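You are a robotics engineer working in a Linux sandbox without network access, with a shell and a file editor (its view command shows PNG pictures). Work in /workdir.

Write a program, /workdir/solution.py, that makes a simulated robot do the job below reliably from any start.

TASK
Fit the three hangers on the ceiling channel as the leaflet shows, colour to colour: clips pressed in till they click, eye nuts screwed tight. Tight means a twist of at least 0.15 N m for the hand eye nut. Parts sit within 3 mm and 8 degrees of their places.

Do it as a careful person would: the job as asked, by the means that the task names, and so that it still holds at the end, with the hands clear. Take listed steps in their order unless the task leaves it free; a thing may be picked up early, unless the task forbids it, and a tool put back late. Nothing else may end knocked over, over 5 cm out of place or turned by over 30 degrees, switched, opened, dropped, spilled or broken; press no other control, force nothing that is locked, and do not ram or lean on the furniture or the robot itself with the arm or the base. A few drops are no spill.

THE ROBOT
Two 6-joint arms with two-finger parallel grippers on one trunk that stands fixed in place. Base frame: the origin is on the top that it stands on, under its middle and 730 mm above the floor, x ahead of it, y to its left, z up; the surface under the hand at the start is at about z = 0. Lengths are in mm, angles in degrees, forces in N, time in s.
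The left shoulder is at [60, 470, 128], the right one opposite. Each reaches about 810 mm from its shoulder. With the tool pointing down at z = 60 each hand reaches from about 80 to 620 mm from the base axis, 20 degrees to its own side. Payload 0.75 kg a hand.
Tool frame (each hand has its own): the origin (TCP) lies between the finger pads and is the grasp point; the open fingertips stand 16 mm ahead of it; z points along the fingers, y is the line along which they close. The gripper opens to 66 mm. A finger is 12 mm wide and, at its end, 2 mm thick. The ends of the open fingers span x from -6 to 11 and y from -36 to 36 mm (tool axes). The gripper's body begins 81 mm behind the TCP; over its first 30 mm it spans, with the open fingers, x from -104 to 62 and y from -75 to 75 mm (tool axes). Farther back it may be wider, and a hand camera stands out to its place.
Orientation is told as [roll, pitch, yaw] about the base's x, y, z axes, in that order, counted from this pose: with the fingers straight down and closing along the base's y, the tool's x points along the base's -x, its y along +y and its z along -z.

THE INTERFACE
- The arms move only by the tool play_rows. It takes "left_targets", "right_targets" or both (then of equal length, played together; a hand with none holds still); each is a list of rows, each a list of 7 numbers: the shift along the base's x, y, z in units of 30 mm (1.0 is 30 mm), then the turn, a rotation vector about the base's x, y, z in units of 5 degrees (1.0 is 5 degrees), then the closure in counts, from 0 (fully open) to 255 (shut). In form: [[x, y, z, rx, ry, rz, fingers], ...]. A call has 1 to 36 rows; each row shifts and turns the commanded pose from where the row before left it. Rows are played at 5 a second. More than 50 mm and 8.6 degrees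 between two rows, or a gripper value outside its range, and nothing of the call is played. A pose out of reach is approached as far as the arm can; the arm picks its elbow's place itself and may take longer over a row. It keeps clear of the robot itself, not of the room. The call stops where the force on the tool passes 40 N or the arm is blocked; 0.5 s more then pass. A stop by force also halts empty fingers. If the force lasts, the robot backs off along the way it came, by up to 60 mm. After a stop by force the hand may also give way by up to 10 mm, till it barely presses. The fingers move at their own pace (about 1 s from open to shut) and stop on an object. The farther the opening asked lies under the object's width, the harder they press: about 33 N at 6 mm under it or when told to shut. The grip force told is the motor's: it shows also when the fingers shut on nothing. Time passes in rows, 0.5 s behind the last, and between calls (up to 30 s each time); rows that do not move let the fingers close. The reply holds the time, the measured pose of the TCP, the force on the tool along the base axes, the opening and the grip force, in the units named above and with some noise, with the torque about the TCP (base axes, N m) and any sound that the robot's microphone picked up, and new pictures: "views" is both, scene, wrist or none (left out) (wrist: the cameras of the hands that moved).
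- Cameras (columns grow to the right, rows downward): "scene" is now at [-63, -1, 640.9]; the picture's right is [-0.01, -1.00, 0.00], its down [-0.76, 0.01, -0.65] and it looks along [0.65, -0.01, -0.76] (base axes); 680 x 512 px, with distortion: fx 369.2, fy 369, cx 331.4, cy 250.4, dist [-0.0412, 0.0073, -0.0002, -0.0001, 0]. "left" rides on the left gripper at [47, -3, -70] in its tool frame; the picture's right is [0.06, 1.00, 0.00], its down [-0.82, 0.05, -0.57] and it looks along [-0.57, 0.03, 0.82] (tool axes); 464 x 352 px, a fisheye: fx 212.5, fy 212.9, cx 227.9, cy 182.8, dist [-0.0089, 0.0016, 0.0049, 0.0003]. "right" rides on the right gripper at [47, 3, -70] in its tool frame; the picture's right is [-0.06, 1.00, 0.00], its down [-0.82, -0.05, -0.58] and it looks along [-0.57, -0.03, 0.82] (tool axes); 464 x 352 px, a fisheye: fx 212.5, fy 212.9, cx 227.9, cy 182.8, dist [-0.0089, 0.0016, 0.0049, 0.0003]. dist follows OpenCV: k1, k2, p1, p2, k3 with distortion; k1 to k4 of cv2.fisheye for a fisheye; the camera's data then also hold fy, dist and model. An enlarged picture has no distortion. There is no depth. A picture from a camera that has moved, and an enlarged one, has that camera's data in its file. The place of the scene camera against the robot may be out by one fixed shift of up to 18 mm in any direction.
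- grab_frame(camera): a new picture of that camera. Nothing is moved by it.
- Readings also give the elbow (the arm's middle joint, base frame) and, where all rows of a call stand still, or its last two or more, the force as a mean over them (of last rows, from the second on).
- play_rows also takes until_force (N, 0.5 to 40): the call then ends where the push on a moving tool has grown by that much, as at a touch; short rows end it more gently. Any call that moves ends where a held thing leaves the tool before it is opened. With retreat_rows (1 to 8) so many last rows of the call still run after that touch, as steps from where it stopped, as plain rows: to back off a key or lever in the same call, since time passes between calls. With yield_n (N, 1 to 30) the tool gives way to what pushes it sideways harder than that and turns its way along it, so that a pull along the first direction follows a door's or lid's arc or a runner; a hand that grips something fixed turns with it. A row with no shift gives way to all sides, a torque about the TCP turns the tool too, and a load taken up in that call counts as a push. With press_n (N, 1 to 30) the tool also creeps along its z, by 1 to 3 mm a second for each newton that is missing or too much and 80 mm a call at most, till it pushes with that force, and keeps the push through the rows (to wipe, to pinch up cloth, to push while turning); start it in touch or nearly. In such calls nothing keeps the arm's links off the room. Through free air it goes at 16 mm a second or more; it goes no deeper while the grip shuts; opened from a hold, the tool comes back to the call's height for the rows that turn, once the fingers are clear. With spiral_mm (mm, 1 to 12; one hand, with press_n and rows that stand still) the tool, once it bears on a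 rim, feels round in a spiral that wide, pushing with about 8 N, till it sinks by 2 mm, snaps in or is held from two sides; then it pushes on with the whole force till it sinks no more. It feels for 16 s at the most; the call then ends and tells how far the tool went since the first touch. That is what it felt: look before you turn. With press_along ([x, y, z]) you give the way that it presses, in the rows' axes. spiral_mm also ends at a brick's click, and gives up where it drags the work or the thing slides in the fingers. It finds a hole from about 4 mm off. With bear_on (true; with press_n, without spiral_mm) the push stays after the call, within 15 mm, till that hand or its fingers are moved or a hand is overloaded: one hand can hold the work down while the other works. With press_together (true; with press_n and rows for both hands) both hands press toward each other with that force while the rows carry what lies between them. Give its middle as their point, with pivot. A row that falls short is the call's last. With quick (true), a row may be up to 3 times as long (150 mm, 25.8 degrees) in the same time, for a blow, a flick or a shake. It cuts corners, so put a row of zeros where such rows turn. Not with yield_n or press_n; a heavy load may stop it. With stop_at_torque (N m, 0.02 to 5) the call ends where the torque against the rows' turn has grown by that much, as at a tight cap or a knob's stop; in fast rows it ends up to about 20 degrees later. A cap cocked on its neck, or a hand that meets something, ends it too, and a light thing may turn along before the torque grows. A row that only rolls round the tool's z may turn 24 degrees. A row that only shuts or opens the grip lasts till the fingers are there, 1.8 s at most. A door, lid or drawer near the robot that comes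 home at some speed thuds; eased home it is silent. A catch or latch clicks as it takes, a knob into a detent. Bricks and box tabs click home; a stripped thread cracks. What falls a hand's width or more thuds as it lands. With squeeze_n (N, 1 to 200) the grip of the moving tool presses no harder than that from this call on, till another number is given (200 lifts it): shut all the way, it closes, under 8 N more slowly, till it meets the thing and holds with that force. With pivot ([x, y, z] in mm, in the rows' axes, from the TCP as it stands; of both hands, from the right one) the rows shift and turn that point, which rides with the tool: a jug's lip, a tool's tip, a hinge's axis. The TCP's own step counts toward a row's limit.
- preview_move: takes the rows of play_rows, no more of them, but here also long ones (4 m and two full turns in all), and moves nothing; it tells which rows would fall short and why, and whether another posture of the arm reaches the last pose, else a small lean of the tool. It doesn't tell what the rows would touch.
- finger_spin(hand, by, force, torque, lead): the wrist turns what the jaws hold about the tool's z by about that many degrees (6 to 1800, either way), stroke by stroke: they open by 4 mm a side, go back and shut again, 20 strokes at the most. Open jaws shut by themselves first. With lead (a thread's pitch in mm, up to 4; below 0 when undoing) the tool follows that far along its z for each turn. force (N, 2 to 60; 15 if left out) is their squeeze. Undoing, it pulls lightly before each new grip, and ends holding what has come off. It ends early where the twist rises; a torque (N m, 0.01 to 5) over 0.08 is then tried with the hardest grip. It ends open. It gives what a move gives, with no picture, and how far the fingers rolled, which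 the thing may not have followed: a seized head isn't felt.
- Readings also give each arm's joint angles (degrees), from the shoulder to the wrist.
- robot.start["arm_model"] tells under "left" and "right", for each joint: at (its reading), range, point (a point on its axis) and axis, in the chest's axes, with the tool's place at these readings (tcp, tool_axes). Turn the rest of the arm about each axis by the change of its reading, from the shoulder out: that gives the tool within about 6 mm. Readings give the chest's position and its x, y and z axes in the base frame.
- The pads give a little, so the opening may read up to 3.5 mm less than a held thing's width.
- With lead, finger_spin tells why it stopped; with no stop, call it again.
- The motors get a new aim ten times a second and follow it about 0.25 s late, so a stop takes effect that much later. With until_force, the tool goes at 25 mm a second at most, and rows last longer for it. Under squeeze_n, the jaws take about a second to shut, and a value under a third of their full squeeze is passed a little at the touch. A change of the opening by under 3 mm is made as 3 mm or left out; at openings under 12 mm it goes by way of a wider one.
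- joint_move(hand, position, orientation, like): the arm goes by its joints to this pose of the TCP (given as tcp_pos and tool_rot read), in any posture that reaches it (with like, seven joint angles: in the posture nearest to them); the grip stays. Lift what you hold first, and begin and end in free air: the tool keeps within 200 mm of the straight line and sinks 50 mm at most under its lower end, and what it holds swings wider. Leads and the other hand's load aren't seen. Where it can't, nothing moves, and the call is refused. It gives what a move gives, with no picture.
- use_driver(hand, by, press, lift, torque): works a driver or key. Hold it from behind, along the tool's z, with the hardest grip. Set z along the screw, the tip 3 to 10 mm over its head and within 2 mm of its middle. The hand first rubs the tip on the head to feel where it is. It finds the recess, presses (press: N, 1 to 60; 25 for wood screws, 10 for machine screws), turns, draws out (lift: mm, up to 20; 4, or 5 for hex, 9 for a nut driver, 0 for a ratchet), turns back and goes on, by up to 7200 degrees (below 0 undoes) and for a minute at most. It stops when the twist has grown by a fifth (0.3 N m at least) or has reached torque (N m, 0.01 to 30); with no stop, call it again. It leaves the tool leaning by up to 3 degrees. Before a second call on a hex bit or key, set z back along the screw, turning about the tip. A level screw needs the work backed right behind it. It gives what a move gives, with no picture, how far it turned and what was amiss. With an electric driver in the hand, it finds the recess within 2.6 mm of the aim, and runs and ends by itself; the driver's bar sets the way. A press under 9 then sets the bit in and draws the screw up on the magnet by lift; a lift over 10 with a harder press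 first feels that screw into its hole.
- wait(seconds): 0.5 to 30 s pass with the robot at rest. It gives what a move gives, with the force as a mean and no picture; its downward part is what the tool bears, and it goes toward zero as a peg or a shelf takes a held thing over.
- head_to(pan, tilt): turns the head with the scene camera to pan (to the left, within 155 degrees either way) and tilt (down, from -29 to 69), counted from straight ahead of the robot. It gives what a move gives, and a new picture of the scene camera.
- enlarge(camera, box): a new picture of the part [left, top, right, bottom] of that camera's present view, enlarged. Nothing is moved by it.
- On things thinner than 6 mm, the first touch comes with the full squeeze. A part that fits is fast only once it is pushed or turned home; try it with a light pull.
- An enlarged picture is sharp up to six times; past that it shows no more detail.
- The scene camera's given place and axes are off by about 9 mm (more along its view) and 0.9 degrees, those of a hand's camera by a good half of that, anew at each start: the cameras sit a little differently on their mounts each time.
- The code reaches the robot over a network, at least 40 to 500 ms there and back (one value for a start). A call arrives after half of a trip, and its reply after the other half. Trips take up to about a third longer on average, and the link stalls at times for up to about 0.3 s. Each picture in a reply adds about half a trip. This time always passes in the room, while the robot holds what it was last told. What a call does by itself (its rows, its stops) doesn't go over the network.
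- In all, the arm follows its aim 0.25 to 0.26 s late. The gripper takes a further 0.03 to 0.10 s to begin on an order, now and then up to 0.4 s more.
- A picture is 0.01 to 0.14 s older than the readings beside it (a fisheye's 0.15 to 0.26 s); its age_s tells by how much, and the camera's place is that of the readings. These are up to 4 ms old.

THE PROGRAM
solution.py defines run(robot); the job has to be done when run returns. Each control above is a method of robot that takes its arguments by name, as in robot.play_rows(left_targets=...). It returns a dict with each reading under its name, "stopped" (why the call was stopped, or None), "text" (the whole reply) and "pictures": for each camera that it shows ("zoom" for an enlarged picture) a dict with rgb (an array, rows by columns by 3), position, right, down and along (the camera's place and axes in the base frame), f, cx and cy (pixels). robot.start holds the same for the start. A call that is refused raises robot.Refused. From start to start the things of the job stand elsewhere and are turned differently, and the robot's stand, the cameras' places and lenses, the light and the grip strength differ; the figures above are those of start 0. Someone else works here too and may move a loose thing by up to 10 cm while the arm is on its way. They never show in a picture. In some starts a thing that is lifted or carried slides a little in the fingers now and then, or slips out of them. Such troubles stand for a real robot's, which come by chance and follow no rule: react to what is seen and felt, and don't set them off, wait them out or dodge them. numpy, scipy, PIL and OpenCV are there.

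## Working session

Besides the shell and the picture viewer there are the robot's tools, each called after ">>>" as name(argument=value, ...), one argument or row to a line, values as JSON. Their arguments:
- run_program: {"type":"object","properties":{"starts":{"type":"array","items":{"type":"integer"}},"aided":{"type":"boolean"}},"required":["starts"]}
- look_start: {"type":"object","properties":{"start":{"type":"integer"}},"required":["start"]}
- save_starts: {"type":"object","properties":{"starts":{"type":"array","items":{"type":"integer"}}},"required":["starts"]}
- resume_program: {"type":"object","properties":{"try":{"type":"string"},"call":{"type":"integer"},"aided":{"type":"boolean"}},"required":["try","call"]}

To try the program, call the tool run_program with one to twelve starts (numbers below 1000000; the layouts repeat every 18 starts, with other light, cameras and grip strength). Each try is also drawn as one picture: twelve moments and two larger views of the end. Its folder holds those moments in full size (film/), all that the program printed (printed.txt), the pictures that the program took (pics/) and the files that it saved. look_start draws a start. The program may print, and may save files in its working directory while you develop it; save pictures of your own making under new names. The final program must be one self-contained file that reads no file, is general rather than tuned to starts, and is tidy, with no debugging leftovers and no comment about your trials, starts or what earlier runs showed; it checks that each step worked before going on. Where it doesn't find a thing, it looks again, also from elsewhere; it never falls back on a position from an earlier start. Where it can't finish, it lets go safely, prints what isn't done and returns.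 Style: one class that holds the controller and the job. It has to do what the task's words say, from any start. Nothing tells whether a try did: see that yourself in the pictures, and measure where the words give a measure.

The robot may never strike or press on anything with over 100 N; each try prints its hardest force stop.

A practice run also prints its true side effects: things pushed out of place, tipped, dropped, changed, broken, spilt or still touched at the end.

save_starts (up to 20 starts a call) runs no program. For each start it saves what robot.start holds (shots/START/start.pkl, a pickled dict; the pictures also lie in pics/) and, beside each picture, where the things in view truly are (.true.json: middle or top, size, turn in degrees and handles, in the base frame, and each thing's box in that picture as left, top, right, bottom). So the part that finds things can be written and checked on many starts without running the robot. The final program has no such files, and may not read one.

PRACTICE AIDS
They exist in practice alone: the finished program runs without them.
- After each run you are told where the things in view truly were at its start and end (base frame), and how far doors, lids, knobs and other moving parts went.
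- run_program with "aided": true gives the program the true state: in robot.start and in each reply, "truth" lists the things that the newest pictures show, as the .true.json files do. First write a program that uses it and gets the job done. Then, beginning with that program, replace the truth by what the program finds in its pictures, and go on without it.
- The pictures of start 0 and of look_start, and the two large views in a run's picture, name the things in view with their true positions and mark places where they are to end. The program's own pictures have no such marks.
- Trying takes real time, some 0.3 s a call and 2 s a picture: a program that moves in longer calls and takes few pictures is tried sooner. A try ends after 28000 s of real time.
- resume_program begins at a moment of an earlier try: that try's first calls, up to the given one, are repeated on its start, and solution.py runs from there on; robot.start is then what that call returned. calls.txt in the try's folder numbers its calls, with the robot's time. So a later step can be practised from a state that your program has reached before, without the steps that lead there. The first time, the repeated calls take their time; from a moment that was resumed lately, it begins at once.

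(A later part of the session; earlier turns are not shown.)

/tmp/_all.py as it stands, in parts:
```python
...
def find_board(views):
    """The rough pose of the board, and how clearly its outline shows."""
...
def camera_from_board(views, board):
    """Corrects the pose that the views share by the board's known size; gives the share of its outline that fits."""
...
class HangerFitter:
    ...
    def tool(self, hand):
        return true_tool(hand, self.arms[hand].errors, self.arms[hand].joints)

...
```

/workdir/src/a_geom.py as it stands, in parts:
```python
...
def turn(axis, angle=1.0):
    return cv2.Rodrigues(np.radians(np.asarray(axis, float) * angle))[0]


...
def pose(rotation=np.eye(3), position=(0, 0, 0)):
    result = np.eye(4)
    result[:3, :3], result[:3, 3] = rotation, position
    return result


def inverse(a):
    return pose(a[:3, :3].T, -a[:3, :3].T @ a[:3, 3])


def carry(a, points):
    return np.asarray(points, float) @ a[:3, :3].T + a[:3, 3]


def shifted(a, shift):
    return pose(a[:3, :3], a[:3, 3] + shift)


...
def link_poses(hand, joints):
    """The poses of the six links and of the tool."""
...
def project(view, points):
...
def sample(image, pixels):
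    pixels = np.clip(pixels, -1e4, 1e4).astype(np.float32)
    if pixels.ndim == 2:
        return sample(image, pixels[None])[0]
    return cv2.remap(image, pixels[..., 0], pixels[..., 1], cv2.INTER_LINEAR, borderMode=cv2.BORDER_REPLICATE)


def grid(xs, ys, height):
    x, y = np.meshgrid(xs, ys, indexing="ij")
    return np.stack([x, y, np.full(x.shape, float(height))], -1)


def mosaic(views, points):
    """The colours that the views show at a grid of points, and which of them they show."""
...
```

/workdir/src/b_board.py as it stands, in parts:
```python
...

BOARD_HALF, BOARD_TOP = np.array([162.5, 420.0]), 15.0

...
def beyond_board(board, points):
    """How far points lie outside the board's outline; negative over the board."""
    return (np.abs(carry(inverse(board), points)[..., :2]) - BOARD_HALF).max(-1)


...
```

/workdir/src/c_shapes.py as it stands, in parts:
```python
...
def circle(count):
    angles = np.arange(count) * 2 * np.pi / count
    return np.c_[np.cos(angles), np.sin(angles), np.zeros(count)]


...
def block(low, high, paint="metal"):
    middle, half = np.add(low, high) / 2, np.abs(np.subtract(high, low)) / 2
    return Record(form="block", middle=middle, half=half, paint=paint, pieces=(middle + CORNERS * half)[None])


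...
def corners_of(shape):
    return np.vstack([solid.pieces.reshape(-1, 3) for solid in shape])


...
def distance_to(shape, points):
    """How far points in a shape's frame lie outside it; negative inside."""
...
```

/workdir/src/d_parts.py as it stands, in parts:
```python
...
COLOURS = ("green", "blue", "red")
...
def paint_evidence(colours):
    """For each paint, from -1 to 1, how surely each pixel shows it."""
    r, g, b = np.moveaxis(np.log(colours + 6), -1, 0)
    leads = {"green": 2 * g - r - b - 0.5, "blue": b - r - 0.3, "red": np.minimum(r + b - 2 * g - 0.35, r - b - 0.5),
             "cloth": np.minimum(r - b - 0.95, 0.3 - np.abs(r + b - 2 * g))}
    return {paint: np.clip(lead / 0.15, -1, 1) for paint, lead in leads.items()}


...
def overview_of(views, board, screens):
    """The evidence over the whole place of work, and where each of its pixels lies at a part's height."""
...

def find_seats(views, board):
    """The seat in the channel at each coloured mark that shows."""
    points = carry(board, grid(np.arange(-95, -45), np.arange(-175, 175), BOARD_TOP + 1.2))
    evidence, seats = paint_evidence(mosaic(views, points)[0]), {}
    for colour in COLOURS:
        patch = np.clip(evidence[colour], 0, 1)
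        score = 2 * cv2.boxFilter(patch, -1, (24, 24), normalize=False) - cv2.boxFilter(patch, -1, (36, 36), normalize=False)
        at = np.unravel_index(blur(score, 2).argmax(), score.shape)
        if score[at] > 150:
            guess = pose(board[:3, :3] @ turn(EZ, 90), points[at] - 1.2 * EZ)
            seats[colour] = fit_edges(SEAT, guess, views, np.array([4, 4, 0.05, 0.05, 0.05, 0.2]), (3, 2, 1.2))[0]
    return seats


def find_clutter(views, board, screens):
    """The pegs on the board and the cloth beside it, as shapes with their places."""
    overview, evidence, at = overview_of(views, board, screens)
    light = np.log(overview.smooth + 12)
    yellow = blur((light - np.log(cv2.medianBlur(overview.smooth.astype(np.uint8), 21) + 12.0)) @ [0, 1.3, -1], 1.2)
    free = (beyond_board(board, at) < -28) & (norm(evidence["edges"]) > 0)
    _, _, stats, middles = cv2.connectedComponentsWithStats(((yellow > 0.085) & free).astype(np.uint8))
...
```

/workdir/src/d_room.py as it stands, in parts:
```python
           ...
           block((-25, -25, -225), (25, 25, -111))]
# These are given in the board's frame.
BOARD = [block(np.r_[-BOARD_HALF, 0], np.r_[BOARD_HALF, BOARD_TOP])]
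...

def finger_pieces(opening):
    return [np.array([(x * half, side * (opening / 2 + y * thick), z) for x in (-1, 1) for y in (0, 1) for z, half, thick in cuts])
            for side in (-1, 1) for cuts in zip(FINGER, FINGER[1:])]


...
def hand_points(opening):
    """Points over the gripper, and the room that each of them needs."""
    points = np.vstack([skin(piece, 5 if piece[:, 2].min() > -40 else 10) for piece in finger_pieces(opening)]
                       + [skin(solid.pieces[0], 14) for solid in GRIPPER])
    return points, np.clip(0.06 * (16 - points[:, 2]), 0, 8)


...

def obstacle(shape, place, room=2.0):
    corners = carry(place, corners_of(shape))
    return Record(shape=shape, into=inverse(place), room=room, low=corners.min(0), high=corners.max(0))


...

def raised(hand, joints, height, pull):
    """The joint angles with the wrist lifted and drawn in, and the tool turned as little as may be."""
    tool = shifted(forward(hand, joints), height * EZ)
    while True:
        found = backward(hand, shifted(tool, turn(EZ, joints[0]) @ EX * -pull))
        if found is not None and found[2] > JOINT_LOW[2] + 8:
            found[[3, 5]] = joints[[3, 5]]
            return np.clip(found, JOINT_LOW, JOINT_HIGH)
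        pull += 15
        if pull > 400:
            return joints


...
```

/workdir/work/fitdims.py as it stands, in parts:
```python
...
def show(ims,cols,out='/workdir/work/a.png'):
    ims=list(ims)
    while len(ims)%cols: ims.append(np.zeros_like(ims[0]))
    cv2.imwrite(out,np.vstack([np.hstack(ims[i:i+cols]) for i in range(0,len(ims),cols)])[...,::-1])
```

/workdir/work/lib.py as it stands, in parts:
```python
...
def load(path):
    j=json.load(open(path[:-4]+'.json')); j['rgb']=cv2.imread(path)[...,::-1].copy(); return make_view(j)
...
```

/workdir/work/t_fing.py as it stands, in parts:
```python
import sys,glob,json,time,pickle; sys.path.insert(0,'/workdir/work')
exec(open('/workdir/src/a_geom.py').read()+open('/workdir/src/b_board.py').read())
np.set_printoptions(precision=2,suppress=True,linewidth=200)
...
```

View /workdir/start0/pics/000_scene.png

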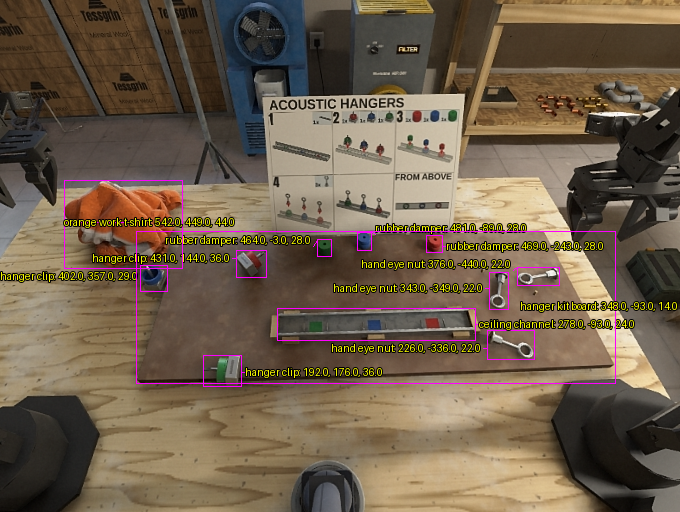

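View /workdir/work/a.png

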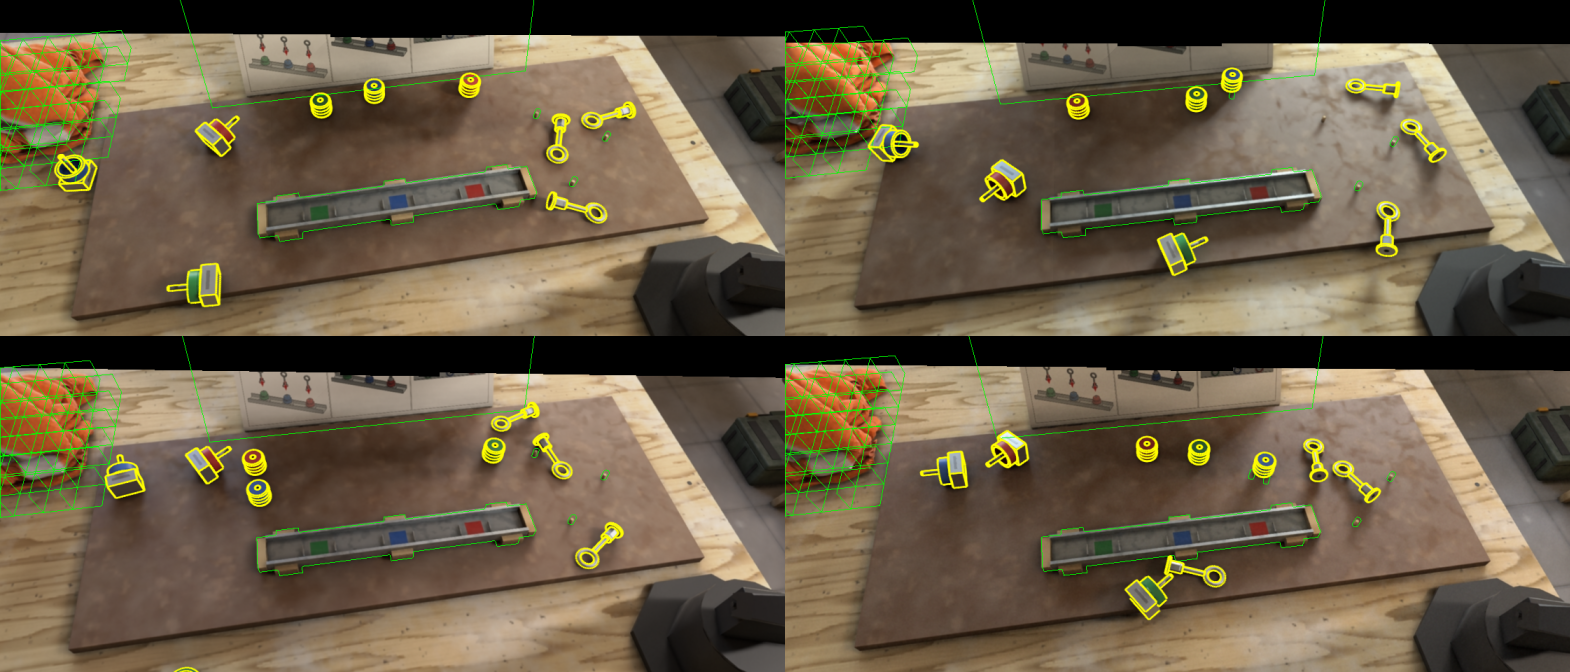

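```bash
cd /workdir; cat work/fitdims.py; python3 - <<'E'
import json,glob
for s in range(18):
    f=sorted(glob.glob(f'shots/{s}/pics/*scene*.true.json'))[0]
    T=json.load(open(f))
    if s==0: print(json.dumps(T)[:1500])
    T=T if isinstance(T,list) else T.get('things',T)
    out=[]
    for t in T:
        n=t['name']
        if any(k in n for k in('clip','damper','nut')):
            c=t.get('centre'); out.append(f"{n.split()[-1][0]}({c[0]:.0f},{c[1]:.0f},{c[2]:.0f}|{t.get('yaw',0):.0f},{t.get('tilt',0):.0f})")
    print(s,' '.join(out))
E
```

```text
import sys; sys.path.insert(0,'/workdir/work'); from lib import *
def overlay(shape,place,v,im=None,screens=(),col=(255,255,0)):
    im=v.rgb.copy() if im is None else im
    p,_,_=visible_edges(shape,place,v,screens)
    for x in project(v,carry(place,p)): cv2.circle(im,(int(round(x[0]*8)),int(round(x[1]*8))),6,col,-1,cv2.LINE_AA,3)
    return im
def fitdims(make,dims,items,free=None,reaches=(4,3,2,1.2,0.8,0.6,0.5),cam=True):
    """items: list of (place, [views]); fits dims, places and small camera corrections"""
    dims=np.array(dims,float); places=[p for p,_ in items]; d0=dims.copy()
    VV=[v for _,vs in items for v in vs]; base=[v.pose for v in VV]; camx=np.zeros((len(VV),6))
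    for it,reach in enumerate(reaches):
        obs=[]
        for k,(_,vs) in enumerate(items):
            for v in vs:
                sh=make(dims); eye=carry(inverse(places[k]),v.pose[:3,3])
                allp=np.concatenate([p for s in sh for p,t in edges_of(s,eye)])
                p,t,_=visible_edges(sh,places[k],v)
                idx=np.array([np.abs(allp-q).sum(1).argmin() for q in p])
                px,n,st,sc=find_edges(v,carry(places[k],p),t@places[k][:3,:3].T,reach)
                J=[]
                for j in range(len(dims)):
                    for eps in (1e-5,-1e-5):
                        d=dims.copy(); d[j]+=eps
                        a2=np.concatenate([p2 for s in make(d) for p2,t2 in edges_of(s,eye)])
                        if len(a2)==len(allp): break
                    J.append((a2[idx]-p)/eps if len(a2)==len(allp) else 0*p)
                obs.append((k,[i for i,w in enumerate(VV) if w is v][0],p,np.array(J),px,n,np.minimum(st/0.04,1)/sc))
        nd=len(dims); npl=len(places)
        def res(x):
            out=[]
            for k,vi,p,J,px,n,w in obs:
                v=VV[vi]; v.pose=nudged(base[vi],x[nd+6*npl+6*vi:][:6])
                q=carry(nudged(places[k],x[nd+6*k:nd+6*k+6]),p+np.tensordot(x[:nd],J,1))
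                e=((project(v,q)-px)*n).sum(1)*w; out.append(np.sign(e)*np.sqrt(np.log1p((e*4/reach)**2))*reach/4)
            sig=(0.02 if it<2 else 3)*(np.ones(nd) if free is None else np.array(free)+1e-4)
            return np.concatenate(out+[(dims+x[:nd]-d0)/sig*0.3,(x[nd+6*npl:].reshape(-1,6)/([.6,.6,.4,.25,.25,.15] if cam else 1e-3)).ravel()*0.3])
        x=least_squares(res,np.r_[np.zeros(nd+6*npl),camx.ravel()],max_nfev=25).x
        r=res(x); dims=dims+x[:nd]; places=[nudged(p,x[nd+6*k:nd+6*k+6]) for k,p in enumerate(places)]; camx=x[nd+6*npl:].reshape(-1,6)
    print('dims',dims,'med',np.median(np.abs(r))); print(camx)
    for p in places: print('place',p[:3,3],'axis',p[:3,2],'x',p[:3,0])
    return dims,places
def data():
    D=pickle.load(open('/workdir/runs/007_start0/data.pkl','rb')); V={}
    for n,v,*_ in D['views']: V.setdefault(n,[]).append(unpack(v))
    return D,V
def show(ims,cols,out='/workdir/work/a.png'):
    ims=list(ims)
    while len(ims)%cols: ims.append(np.zeros_like(ims[0]))
    cv2.imwrite(out,np.vstack([np.hstack(ims[i:i+cols]) for i in range(0,len(ims),cols)])[...,::-1])
{"time_s": 0.0, "things": [{"name": "rubber damper", "centre": [464.0, -3.0, 28.0], "size": [30.0, 29.0, 26.0], "yaw": -147.0, "tilt": 0, "foot_top_z": [15.0, 41.0], "box": [317, 239, 331, 256]}, {"name": "rubber damper", "centre": [481.0, -89.0, 28.0], "size": [30.0, 29.0, 26.0], "yaw": 97.0, "tilt": 0, "foot_top_z": [15.0, 41.0], "box": [357, 232, 371, 250]}, {"name": "rubber damper", "centre": [469.0, -243.0, 28.0], "size": [30.0, 29.0, 26.0], "yaw": 107.0, "tilt": 0, "foot_top_z": [15.0, 41.0], "box": [426, 235, 442, 252]}, {"name": "hanger clip", "centre": [192.0, 176.0, 36.0], "size": [40.0, 39.0, 58.0], "yaw": 179.0, "tilt": 81, "foot_top_z": [12.0, 60.0], "box":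 [203, 355, 241, 386]}, {"name": "hand eye nut", "centre": [226.0, -336.0, 22.0], "size": [31.0, 24.0, 80.0], "yaw": -23.0, "tilt": 97, "foot_top_z": [6.0, 39.0], "box": [487, 330, 534, 359]}, {"name": "hanger clip", "centre": [402.0, 357.0, 29.0], "size": [40.0, 39.0, 58.0], "yaw": -5.0, "tilt": 0, "foot_top_z": [0.0, 58.0], "box": [140, 265, 167, 291]}, {"name": "hand eye nut", "centre": [376.0, -440.0, 22.0], "size": [31.0, 24.0, 80.0], "yaw": -175.0, "tilt": 97, "foot_top_z": [6.0, 39.0], "box": [517, 267, 559, 285]}, {"name": "hanger clip", "centre": [431.0, 144.0, 36.0], "size": [40.0, 39.0, 58.0], "yaw": 39.0, "tilt": 81, "foot_top_z": [12.0, 60.0], "box": [236, 250, 266, 277]}, {"name": "hand eye nut", "centre": [343.0, -349.0, 22.0], "size": [31.0, 24.0, 80.0], "yaw": -113.0, "tilt": 97, "foot_top_z": 
0 d(464,-3,28|-147,0) d(481,-89,28|97,0) d(469,-243,28|107,0) c(192,176,36|179,81) n(226,-336,22|-23,97) c(402,357,29|-5,0) n(376,-440,22|-175,97) c(431,144,36|39,81) n(343,-349,22|-113,97)
1 d(457,-141,28|102,0) d(491,-205,28|-17,0) d(465,44,28|-98,0) c(199,-86,36|15,81) n(204,-363,20|66,93) c(418,302,36|-17,81) n(451,-430,22|158,97) c(325,156,36|-132,81) n(341,-469,22|102,97)
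2 d(407,-266,28|152,0) d(377,94,28|-40,0) d(435,99,28|-80,0) c(115,184,29|73,0) n(220,-364,22|-147,97) c(437,284,36|103,81) n(383,-358,22|-75,97) c(444,157,36|28,81) n(474,-321,22|-165,97)
3 d(419,-141,28|61,0) d(382,-235,28|75,0) d(436,-63,28|-15,0) c(199,-44,36|32,81) n(223,-103,22|-20,97) c(427,236,36|-172,81) n(390,-320,22|79,97) c(447,151,36|-135,81) n(342,-366,22|112,97)
4 d(478,-9,28|-70,0) d(354,-169,28|-40,0) d(409,48,28|105,0) c(162,211,21|134,81) n(179,-276,16|-93,111) c(368,310,36|115,81) n(322,-403,22|-166,97) c(486,205,36|-87,81) n(469,-318,22|61,97)
5 d(431,-197,28|150,0) d(468,-141,28|-35,0) d(365,-52,28|-4,0) c(183,153,36|-113,81) n(191,-363,22|4,97) c(365,303,36|-154,81) n(325,-363,22|116,97) c(328,197,36|155,81) n(455,-347,22|138,97)
6 d(452,66,28|53,0) d(487,-234,28|147,0) d(398,-134,28|130,0) c(231,142,36|70,81) n(183,-150,17|-93,111) c(379,263,36|-147,81) n(345,-388,22|149,97) c(306,140,36|23,81) n(449,-368,22|44,97)
7 d(464,-11,28|-178,0) d(378,109,28|-174,0) d(434,-244,28|-102,0) c(209,76,36|91,81) n(213,-274,22|153,97) c(456,224,36|60,81) n(453,-413,22|-35,97) c(389,213,36|-69,81) n(393,-363,22|-90,97)
8 d(340,27,28|-174,0) d(432,-25,28|-77,0) d(361,76,28|44,0) c(266,140,36|134,81) n(244,-315,26|26,92) c(433,280,36|-75,81) n(302,-411,22|-82,97) c(484,179,36|43,81) n(364,-445,22|-71,97)
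9 d(428,-150,28|-100,0) d(457,55,28|-122,0) d(364,-2,28|23,0) c(259,133,36|147,82) n(185,-349,18|-136,103) c(325,333,35|126,83) n(404,-379,22|-114,97) c(329,172,36|-167,81) n(481,-369,22|93,98)
10 d(432,61,28|-62,0) d(350,89,28|-130,0) d(351,-16,28|45,0) c(229,147,36|137,81) n(206,-221,21|-72,99) c(454,238,36|-70,81) n(336,-297,22|18,97) c(336,196,36|-166,81) n(410,-489,22|86,97)
11 d(344,-226,28|42,0) d(410,163,28|-53,0) d(447,66,28|-19,0) c(219,133,36|-30,81) n(288,-328,22|1,97) c(430,310,36|47,81) n(423,-418,22|172,97) c(495,210,36|20,81) n(334,-318,22|-83,97)
12 d(408,88,28|-166,0) d(337,-87,28|-17,0) d(421,6,28|-33,0) c(162,82,29|108,0) n(180,-205,17|108,82) c(455,245,36|-130,81) n(349,-340,22|-2,97) c(353,172,36|79,81) n(380,-479,22|69,97)
13 d(491,-23,28|21,0) d(357,-120,28|62,0) d(419,56,28|65,0) c(207,70,36|20,81) n(184,-147,18|-28,103) c(358,320,36|90,81) n(338,-509,18|177,90) c(382,190,36|-173,81) n(448,-422,22|-135,97)
14 d(461,-87,28|39,0) d(399,-277,28|-163,0) d(358,81,28|164,0) c(202,-164,36|-55,81) n(181,-349,16|17,83) c(419,392,29|-52,0) n(450,-343,22|-15,97) c(463,136,36|26,81) n(317,-320,22|125,97)
15 d(439,73,28|-146,0) d(383,-179,28|103,0) d(431,-258,28|169,0) c(125,125,29|63,0) n(164,-133,12|-22,103) c(357,344,36|-180,81) n(374,-337,22|145,97) c(351,211,36|-139,81) n(384,-464,20|-46,101)
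16 d(398,51,28|-163,0) d(348,-106,28|-30,0) d(424,-115,28|-178,0) c(204,74,36|159,81) n(175,-153,17|129,83) c(379,338,33|161,87) n(313,-372,22|126,97) c(477,149,36|146,81) n(335,-472,22|146,97)
17 d(384,103,28|48,0) d(443,-299,28|-51,0) d(469,101,28|71,0) c(215,-3,36|170,81) n(285,-390,22|176,97) c(382,240,36|82,81) n(380,-438,22|23,97) c(355,178,36|69,81) n(383,-356,22|-157,97)
```

```bash
cd /workdir; cat > work/t_peg.py <<'E'
from fitdims import *
ims=[]
for s in range(18):
    f=sorted(glob.glob(f'/workdir/shots/{s}/pics/*scene*.png'))[0]
    v=load(f); T=json.load(open(f[:-4]+'.true.json'))['things']
    b=[t for t in T if 'board' in t['name']][0]; c=[t for t in T if 'channel' in t['name']][0]
    others=[(t['name'][:12],t['centre'],t['size'],t['yaw']) for t in T if not any(k in t['name'] for k in('clip','damper','nut','board','channel'))]
    B,cl=find_board([v]); sh=camera_from_board([v],B)
    print(s,b['centre'],b['yaw'],c['centre'],round(cl,2),round(sh,2),others)
    P=carry(B,grid(np.arange(130,-130,-1),np.arange(-170,-430,-1),19))
    im=sample(v.rgb,project(v,P)).copy()
    for x,y in ((51,-242),(-8.5,-332.5),(-79,-252)): cv2.circle(im,(int(-170-y),int(130-x)),12,(0,255,0))
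    ims.append(im)
show(ims,6)
E
cd work && python3 t_peg.py
```

```text
Traceback (most recent call last):
  File "/workdir/work/t_peg.py", line 7, in <module>
    others=[(t['name'][:12],t['centre'],t['size'],t['yaw']) for t in T if not any(k in t['name'] for k in('clip','damper','nut','board','channel'))]
                                        ~^^^^^^^^
KeyError: 'size'
```

```bash
cd /workdir/work; sed -i "s/t\['centre'\],t\['size'\],t\['yaw'\]) for/t.get('centre'),t.get('size')) for/" t_peg.py; python3 t_peg.py
```

```text
0 [348.0, -93.0, 14.0] -90.0 [278.0, -93.0, 24.0] 0.79 0.93 [('orange work ', [542.0, 449.0, 44.0], None)]Traceback (most recent call last):
  File "/workdir/work/t_peg.py", line 6, in <module>
    b=[t for t in T if 'board' in t['name']][0]; c=[t for t in T if 'channel' in t['name']][0]
      ~~~~~~~~~~~~~~~~~~~~~~~~~~~~~~~~~~~~~~^^^
IndexError: list index out of range
```

```bash
cd /workdir/work; python3 - <<'E'
s=open('t_peg.py').read()
s=s.replace("b=[t for t in T if 'board' in t['name']][0]; c=[t for t in T if 'channel' in t['name']][0]","b=([t for t in T if 'board' in t['name']]+[dict(centre=0,yaw=0)])[0]; c=([t for t in T if 'channel' in t['name']]+[dict(centre=0)])[0]")
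open('t_peg.py','w').write(s)
E
python3 t_peg.py
```

```text
0 [348.0, -93.0, 14.0] -90.0 [278.0, -93.0, 24.0] 0.79 0.93 [('orange work ', [542.0, 449.0, 44.0], None)]
1 0 0 0 0.79 0.95 [('orange work ', [542.0, 449.0, 44.0], None)]
2 [348.0, -93.0, 14.0] -90.0 [278.0, -93.0, 24.0] 0.89 1.0 [('orange work ', [542.0, 449.0, 44.0], None)]
3 [348.0, -93.0, 14.0] -90.0 [278.0, -93.0, 24.0] 0.83 0.97 [('orange work ', [542.0, 449.0, 44.0], None)]
4 [348.0, -93.0, 14.0] -90.0 [278.0, -93.0, 24.0] 0.88 0.92 [('orange work ', [542.0, 449.0, 44.0], None)]
5 [348.0, -93.0, 14.0] -90.0 [278.0, -93.0, 24.0] 0.84 0.99 [('orange work ', [542.0, 449.0, 44.0], None)]
6 [348.0, -93.0, 14.0] -90.0 [278.0, -93.0, 24.0] 0.68 0.83 [('hanger leafl', [620.0, -93.0, 133.0], [420.0, 193.0, 265.0])]
7 0 0 0 0.77 1.0 [('orange work ', [542.0, 449.0, 44.0], None)]
8 [348.0, -93.0, 14.0] -90.0 [278.0, -93.0, 24.0] 0.84 0.99 [('orange work ', [542.0, 449.0, 44.0], None)]
9 0 0 [278.0, -93.0, 24.0] 0.8 0.95 [('orange work ', [542.0, 449.0, 44.0], None)]
10 [348.0, -93.0, 14.0] -90.0 [278.0, -93.0, 24.0] 0.85 0.99 [('orange work ', [542.0, 449.0, 44.0], None)]
11 [348.0, -43.0, 14.0] -90.0 [278.0, -43.0, 24.0] 0.82 0.92 [('orange work ', [542.0, 499.0, 44.0], None)]
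12 [348.0, -93.0, 14.0] -90.0 [278.0, -93.0, 24.0] 0.9 0.98 [('orange work ', [542.0, 449.0, 44.0], None)]
13 [348.0, -93.0, 14.0] -90.0 [278.0, -93.0, 24.0] 0.89 0.97 [('orange work ', [542.0, 449.0, 44.0], None), ('hanger leafl', [620.0, -93.0, 133.0], [420.0, 193.0, 265.0])]
14 [348.0, -93.0, 14.0] -90.0 [278.0, -93.0, 24.0] 0.78 0.99 [('orange work ', [542.0, 449.0, 44.0], None)]
15 0 0 0 0.82 0.98 [('orange work ', [542.0, 499.0, 44.0], None)]
16 0 0 0 0.8 0.95 [('orange work ', [542.0, 449.0, 44.0], None)]
17 [348.0, -93.0, 14.0] -90.0 [278.0, -93.0, 24.0] 0.83 1.0 [('orange work ', [542.0, 449.0, 44.0], None)]
```

View /workdir/work/a.png

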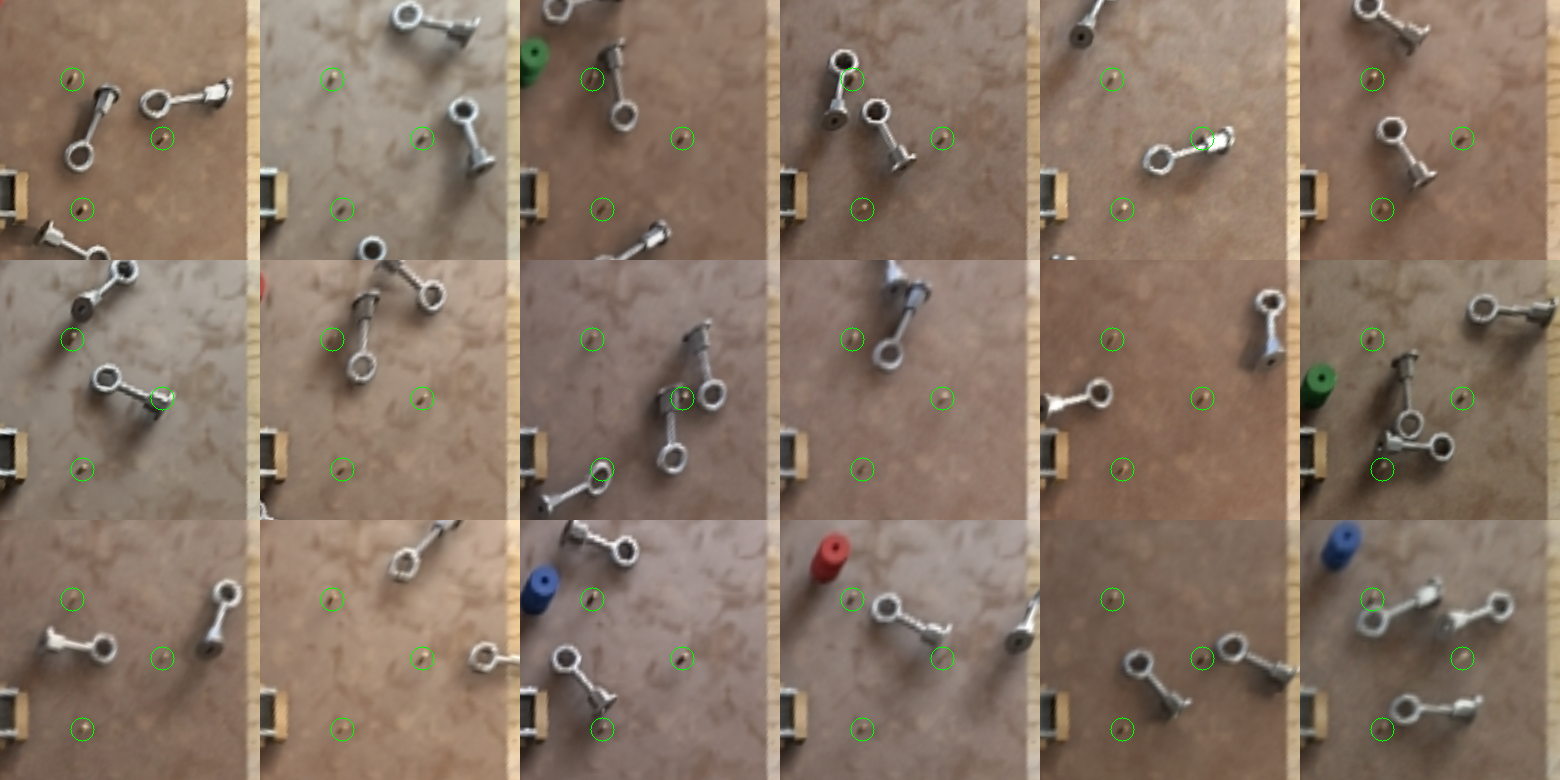

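```bash
cd /workdir; python3 - <<'E'
s=open('src/d_parts.py').read()
i=s.index('def find_seats')
s=s[:i]+'''def find_seats(views, board):
    """The seat in the channel at each coloured mark that shows."""
    points = carry(board, grid(CHANNEL_X + np.arange(-6, 12), np.arange(-175, 175), BOARD_TOP + 1.2))
    evidence, seats = paint_evidence(mosaic(views, points)[0]), {}
    for colour in COLOURS:
        share = np.clip(evidence[colour], 0, 1).mean(0)
        score = np.convolve(share, np.r_[[-1] * 6, [1] * 25, [-1] * 6] / 25, "same")
        if score.max() > 0.4:
            middle = carry(board, (CHANNEL_X, np.convolve(score, np.ones(5), "same").argmax() - 175, BOARD_TOP))
            seats[colour] = pose(board[:3, :3] @ turn(EZ, 90), middle)
    return seats


def find_cloth(views, board, screens):
    """Blocks that cover the cloth beside the board."""
    _, evidence, at = overview_of(views, board, screens)
    cloth = cv2.erode((evidence["cloth"] > 0).astype(np.uint8), np.ones((7, 7))) > 0
    cells = np.unique(np.round(at[cloth & (beyond_board(board, at) > 0)][:, :2] / 30), axis=0) * 30
    return [[block((x - 15, y - 15, 0), (x + 15, y + 15, 40))] for x, y in cells]
'''
open('src/d_parts.py','w').write(s)
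s=open('src/b_board.py').read()
s=s.replace("BOARD_HALF, BOARD_TOP = np.array([162.5, 420.0]), 15.0","BOARD_HALF, BOARD_TOP, CHANNEL_X = np.array([162.5, 420.0]), 15.0, -70.0")
open('src/b_board.py','w').write(s)

s=open('src/d_room.py').read()
a=s.index('# These are given in the board'); b=s.index('def finger_pieces')
s=s[:a]+'''TABLE = [block((-2000, -2000, -100), (2000, 2000, 0))]
ARM_FOOT, MAST = [rod(105, 0, 25), rod(75, 0, 170)], [rod(60, 0, 700)]
# These are given in the board's frame.
BOARD = [block(np.r_[-BOARD_HALF, 0], np.r_[BOARD_HALF, BOARD_TOP])]
CHANNEL = [block((CHANNEL_X - 22.5, -191, 15), (CHANNEL_X + 22.5, 191, 33))] + [
    block((CHANNEL_X - 32, y - 15, 15), (CHANNEL_X + 32, y + 15, 27)) for y in (-150, 0, 150)]
PEGS = [block((x - 2.5, y - 2.5, 15), (x + 2.5, y + 2.5, 27)) for x, y in ((51, -242), (-8.5, -332.5), (-79, -252))]
LEAFLET, LEAFLET_FOOT = [block((0, -265, 0), (200, 265, 290))], pose(turn(EY, 19), (164, 0, 0))


'''+s[b:]
a=s.index('def obstacle'); b=s.index('def raised')
s=s[:a]+'''def arm_points(hand, joints, opening):
    """Points over the gripper and along the forearm, and the room that each of them needs."""
    links, (points, needs) = link_poses(hand, joints), hand_points(int(opening))
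    forearm = np.linspace(links[2][:3, 3], links[4][:3, 3], 8)
    return np.vstack([carry(links[-1], points), forearm]), np.r_[needs, [45] * len(forearm)]


def obstacle(shape, place=np.eye(4), room=2.0):
    corners = carry(place, corners_of(shape))
    return Record(shape=shape, into=inverse(place), room=room, low=corners.min(0), high=corners.max(0))


def clearance(obstacles, points, needs=0.0, most=30.0):
    """By how much points keep farther from the obstacles than they need."""
    needs, least = np.broadcast_to(needs, len(points)), most
    low, high = (points - needs[:, None]).min(0), (points + needs[:, None]).max(0)
    for each in obstacles:
        reach = max(least, 0) + each.room
        if (each.low < high + reach).all() and (each.high > low - reach).all():
            near = (np.maximum(each.low - points, points - each.high).max(1) < needs + reach).nonzero()[0]
            if len(near):
                distances = distance_to(each.shape, carry(each.into, points[near])) - needs[near]
                least = min(least, distances.min() - each.room)
    return least


def joint_margin(joints):
    return -np.inf if joints is None else np.minimum(joints - JOINT_LOW, JOINT_HIGH - joints).min()


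def backed(tool, distance):
    return shifted(tool, -distance * tool[:3, 2])


'''+s[b:]
open('src/d_room.py','w').write(s)
E
sed -n '/^def raised/,$p' src/d_room.py | head -20; cat runs/011_start0/printed.txt | head -40; cat runs/011_start0/calls.txt | head -8
```

```text
def raised(hand, joints, height, pull):
    """The joint angles with the wrist lifted and drawn in, and the tool turned as little as may be."""
    tool = shifted(forward(hand, joints), height * EZ)
    while True:
        found = backward(hand, shifted(tool, turn(EZ, joints[0]) @ EX * -pull))
        if found is not None and found[2] > JOINT_LOW[2] + 8:
            found[[3, 5]] = joints[[3, 5]]
            return np.clip(found, JOINT_LOW, JOINT_HIGH)
        pull += 15
        if pull > 400:
            return joints


# ---------------------------------------------------------------- ways to hold the parts

def hold(spin, lean, height, depth, width, gap=9):
    """A grasp in a part's frame. The jaws close across its axis, and the tool leans on it about that line.

    The tool's z crosses the axis at the height, by depth ahead of the TCP. The fingers come in with a gap a side."""
    rotation = turn(EZ, spin) @ turn(EY, -lean) @ DOWN
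1 3.4 s play_rows
2 4.5 s play_rows
3 6.3 s play_rows
4 7.2 s play_rows
5 13.2 s play_rows
6 14.5 s play_rows
7 15.6 s play_rows
8 16.8 s play_rows
```

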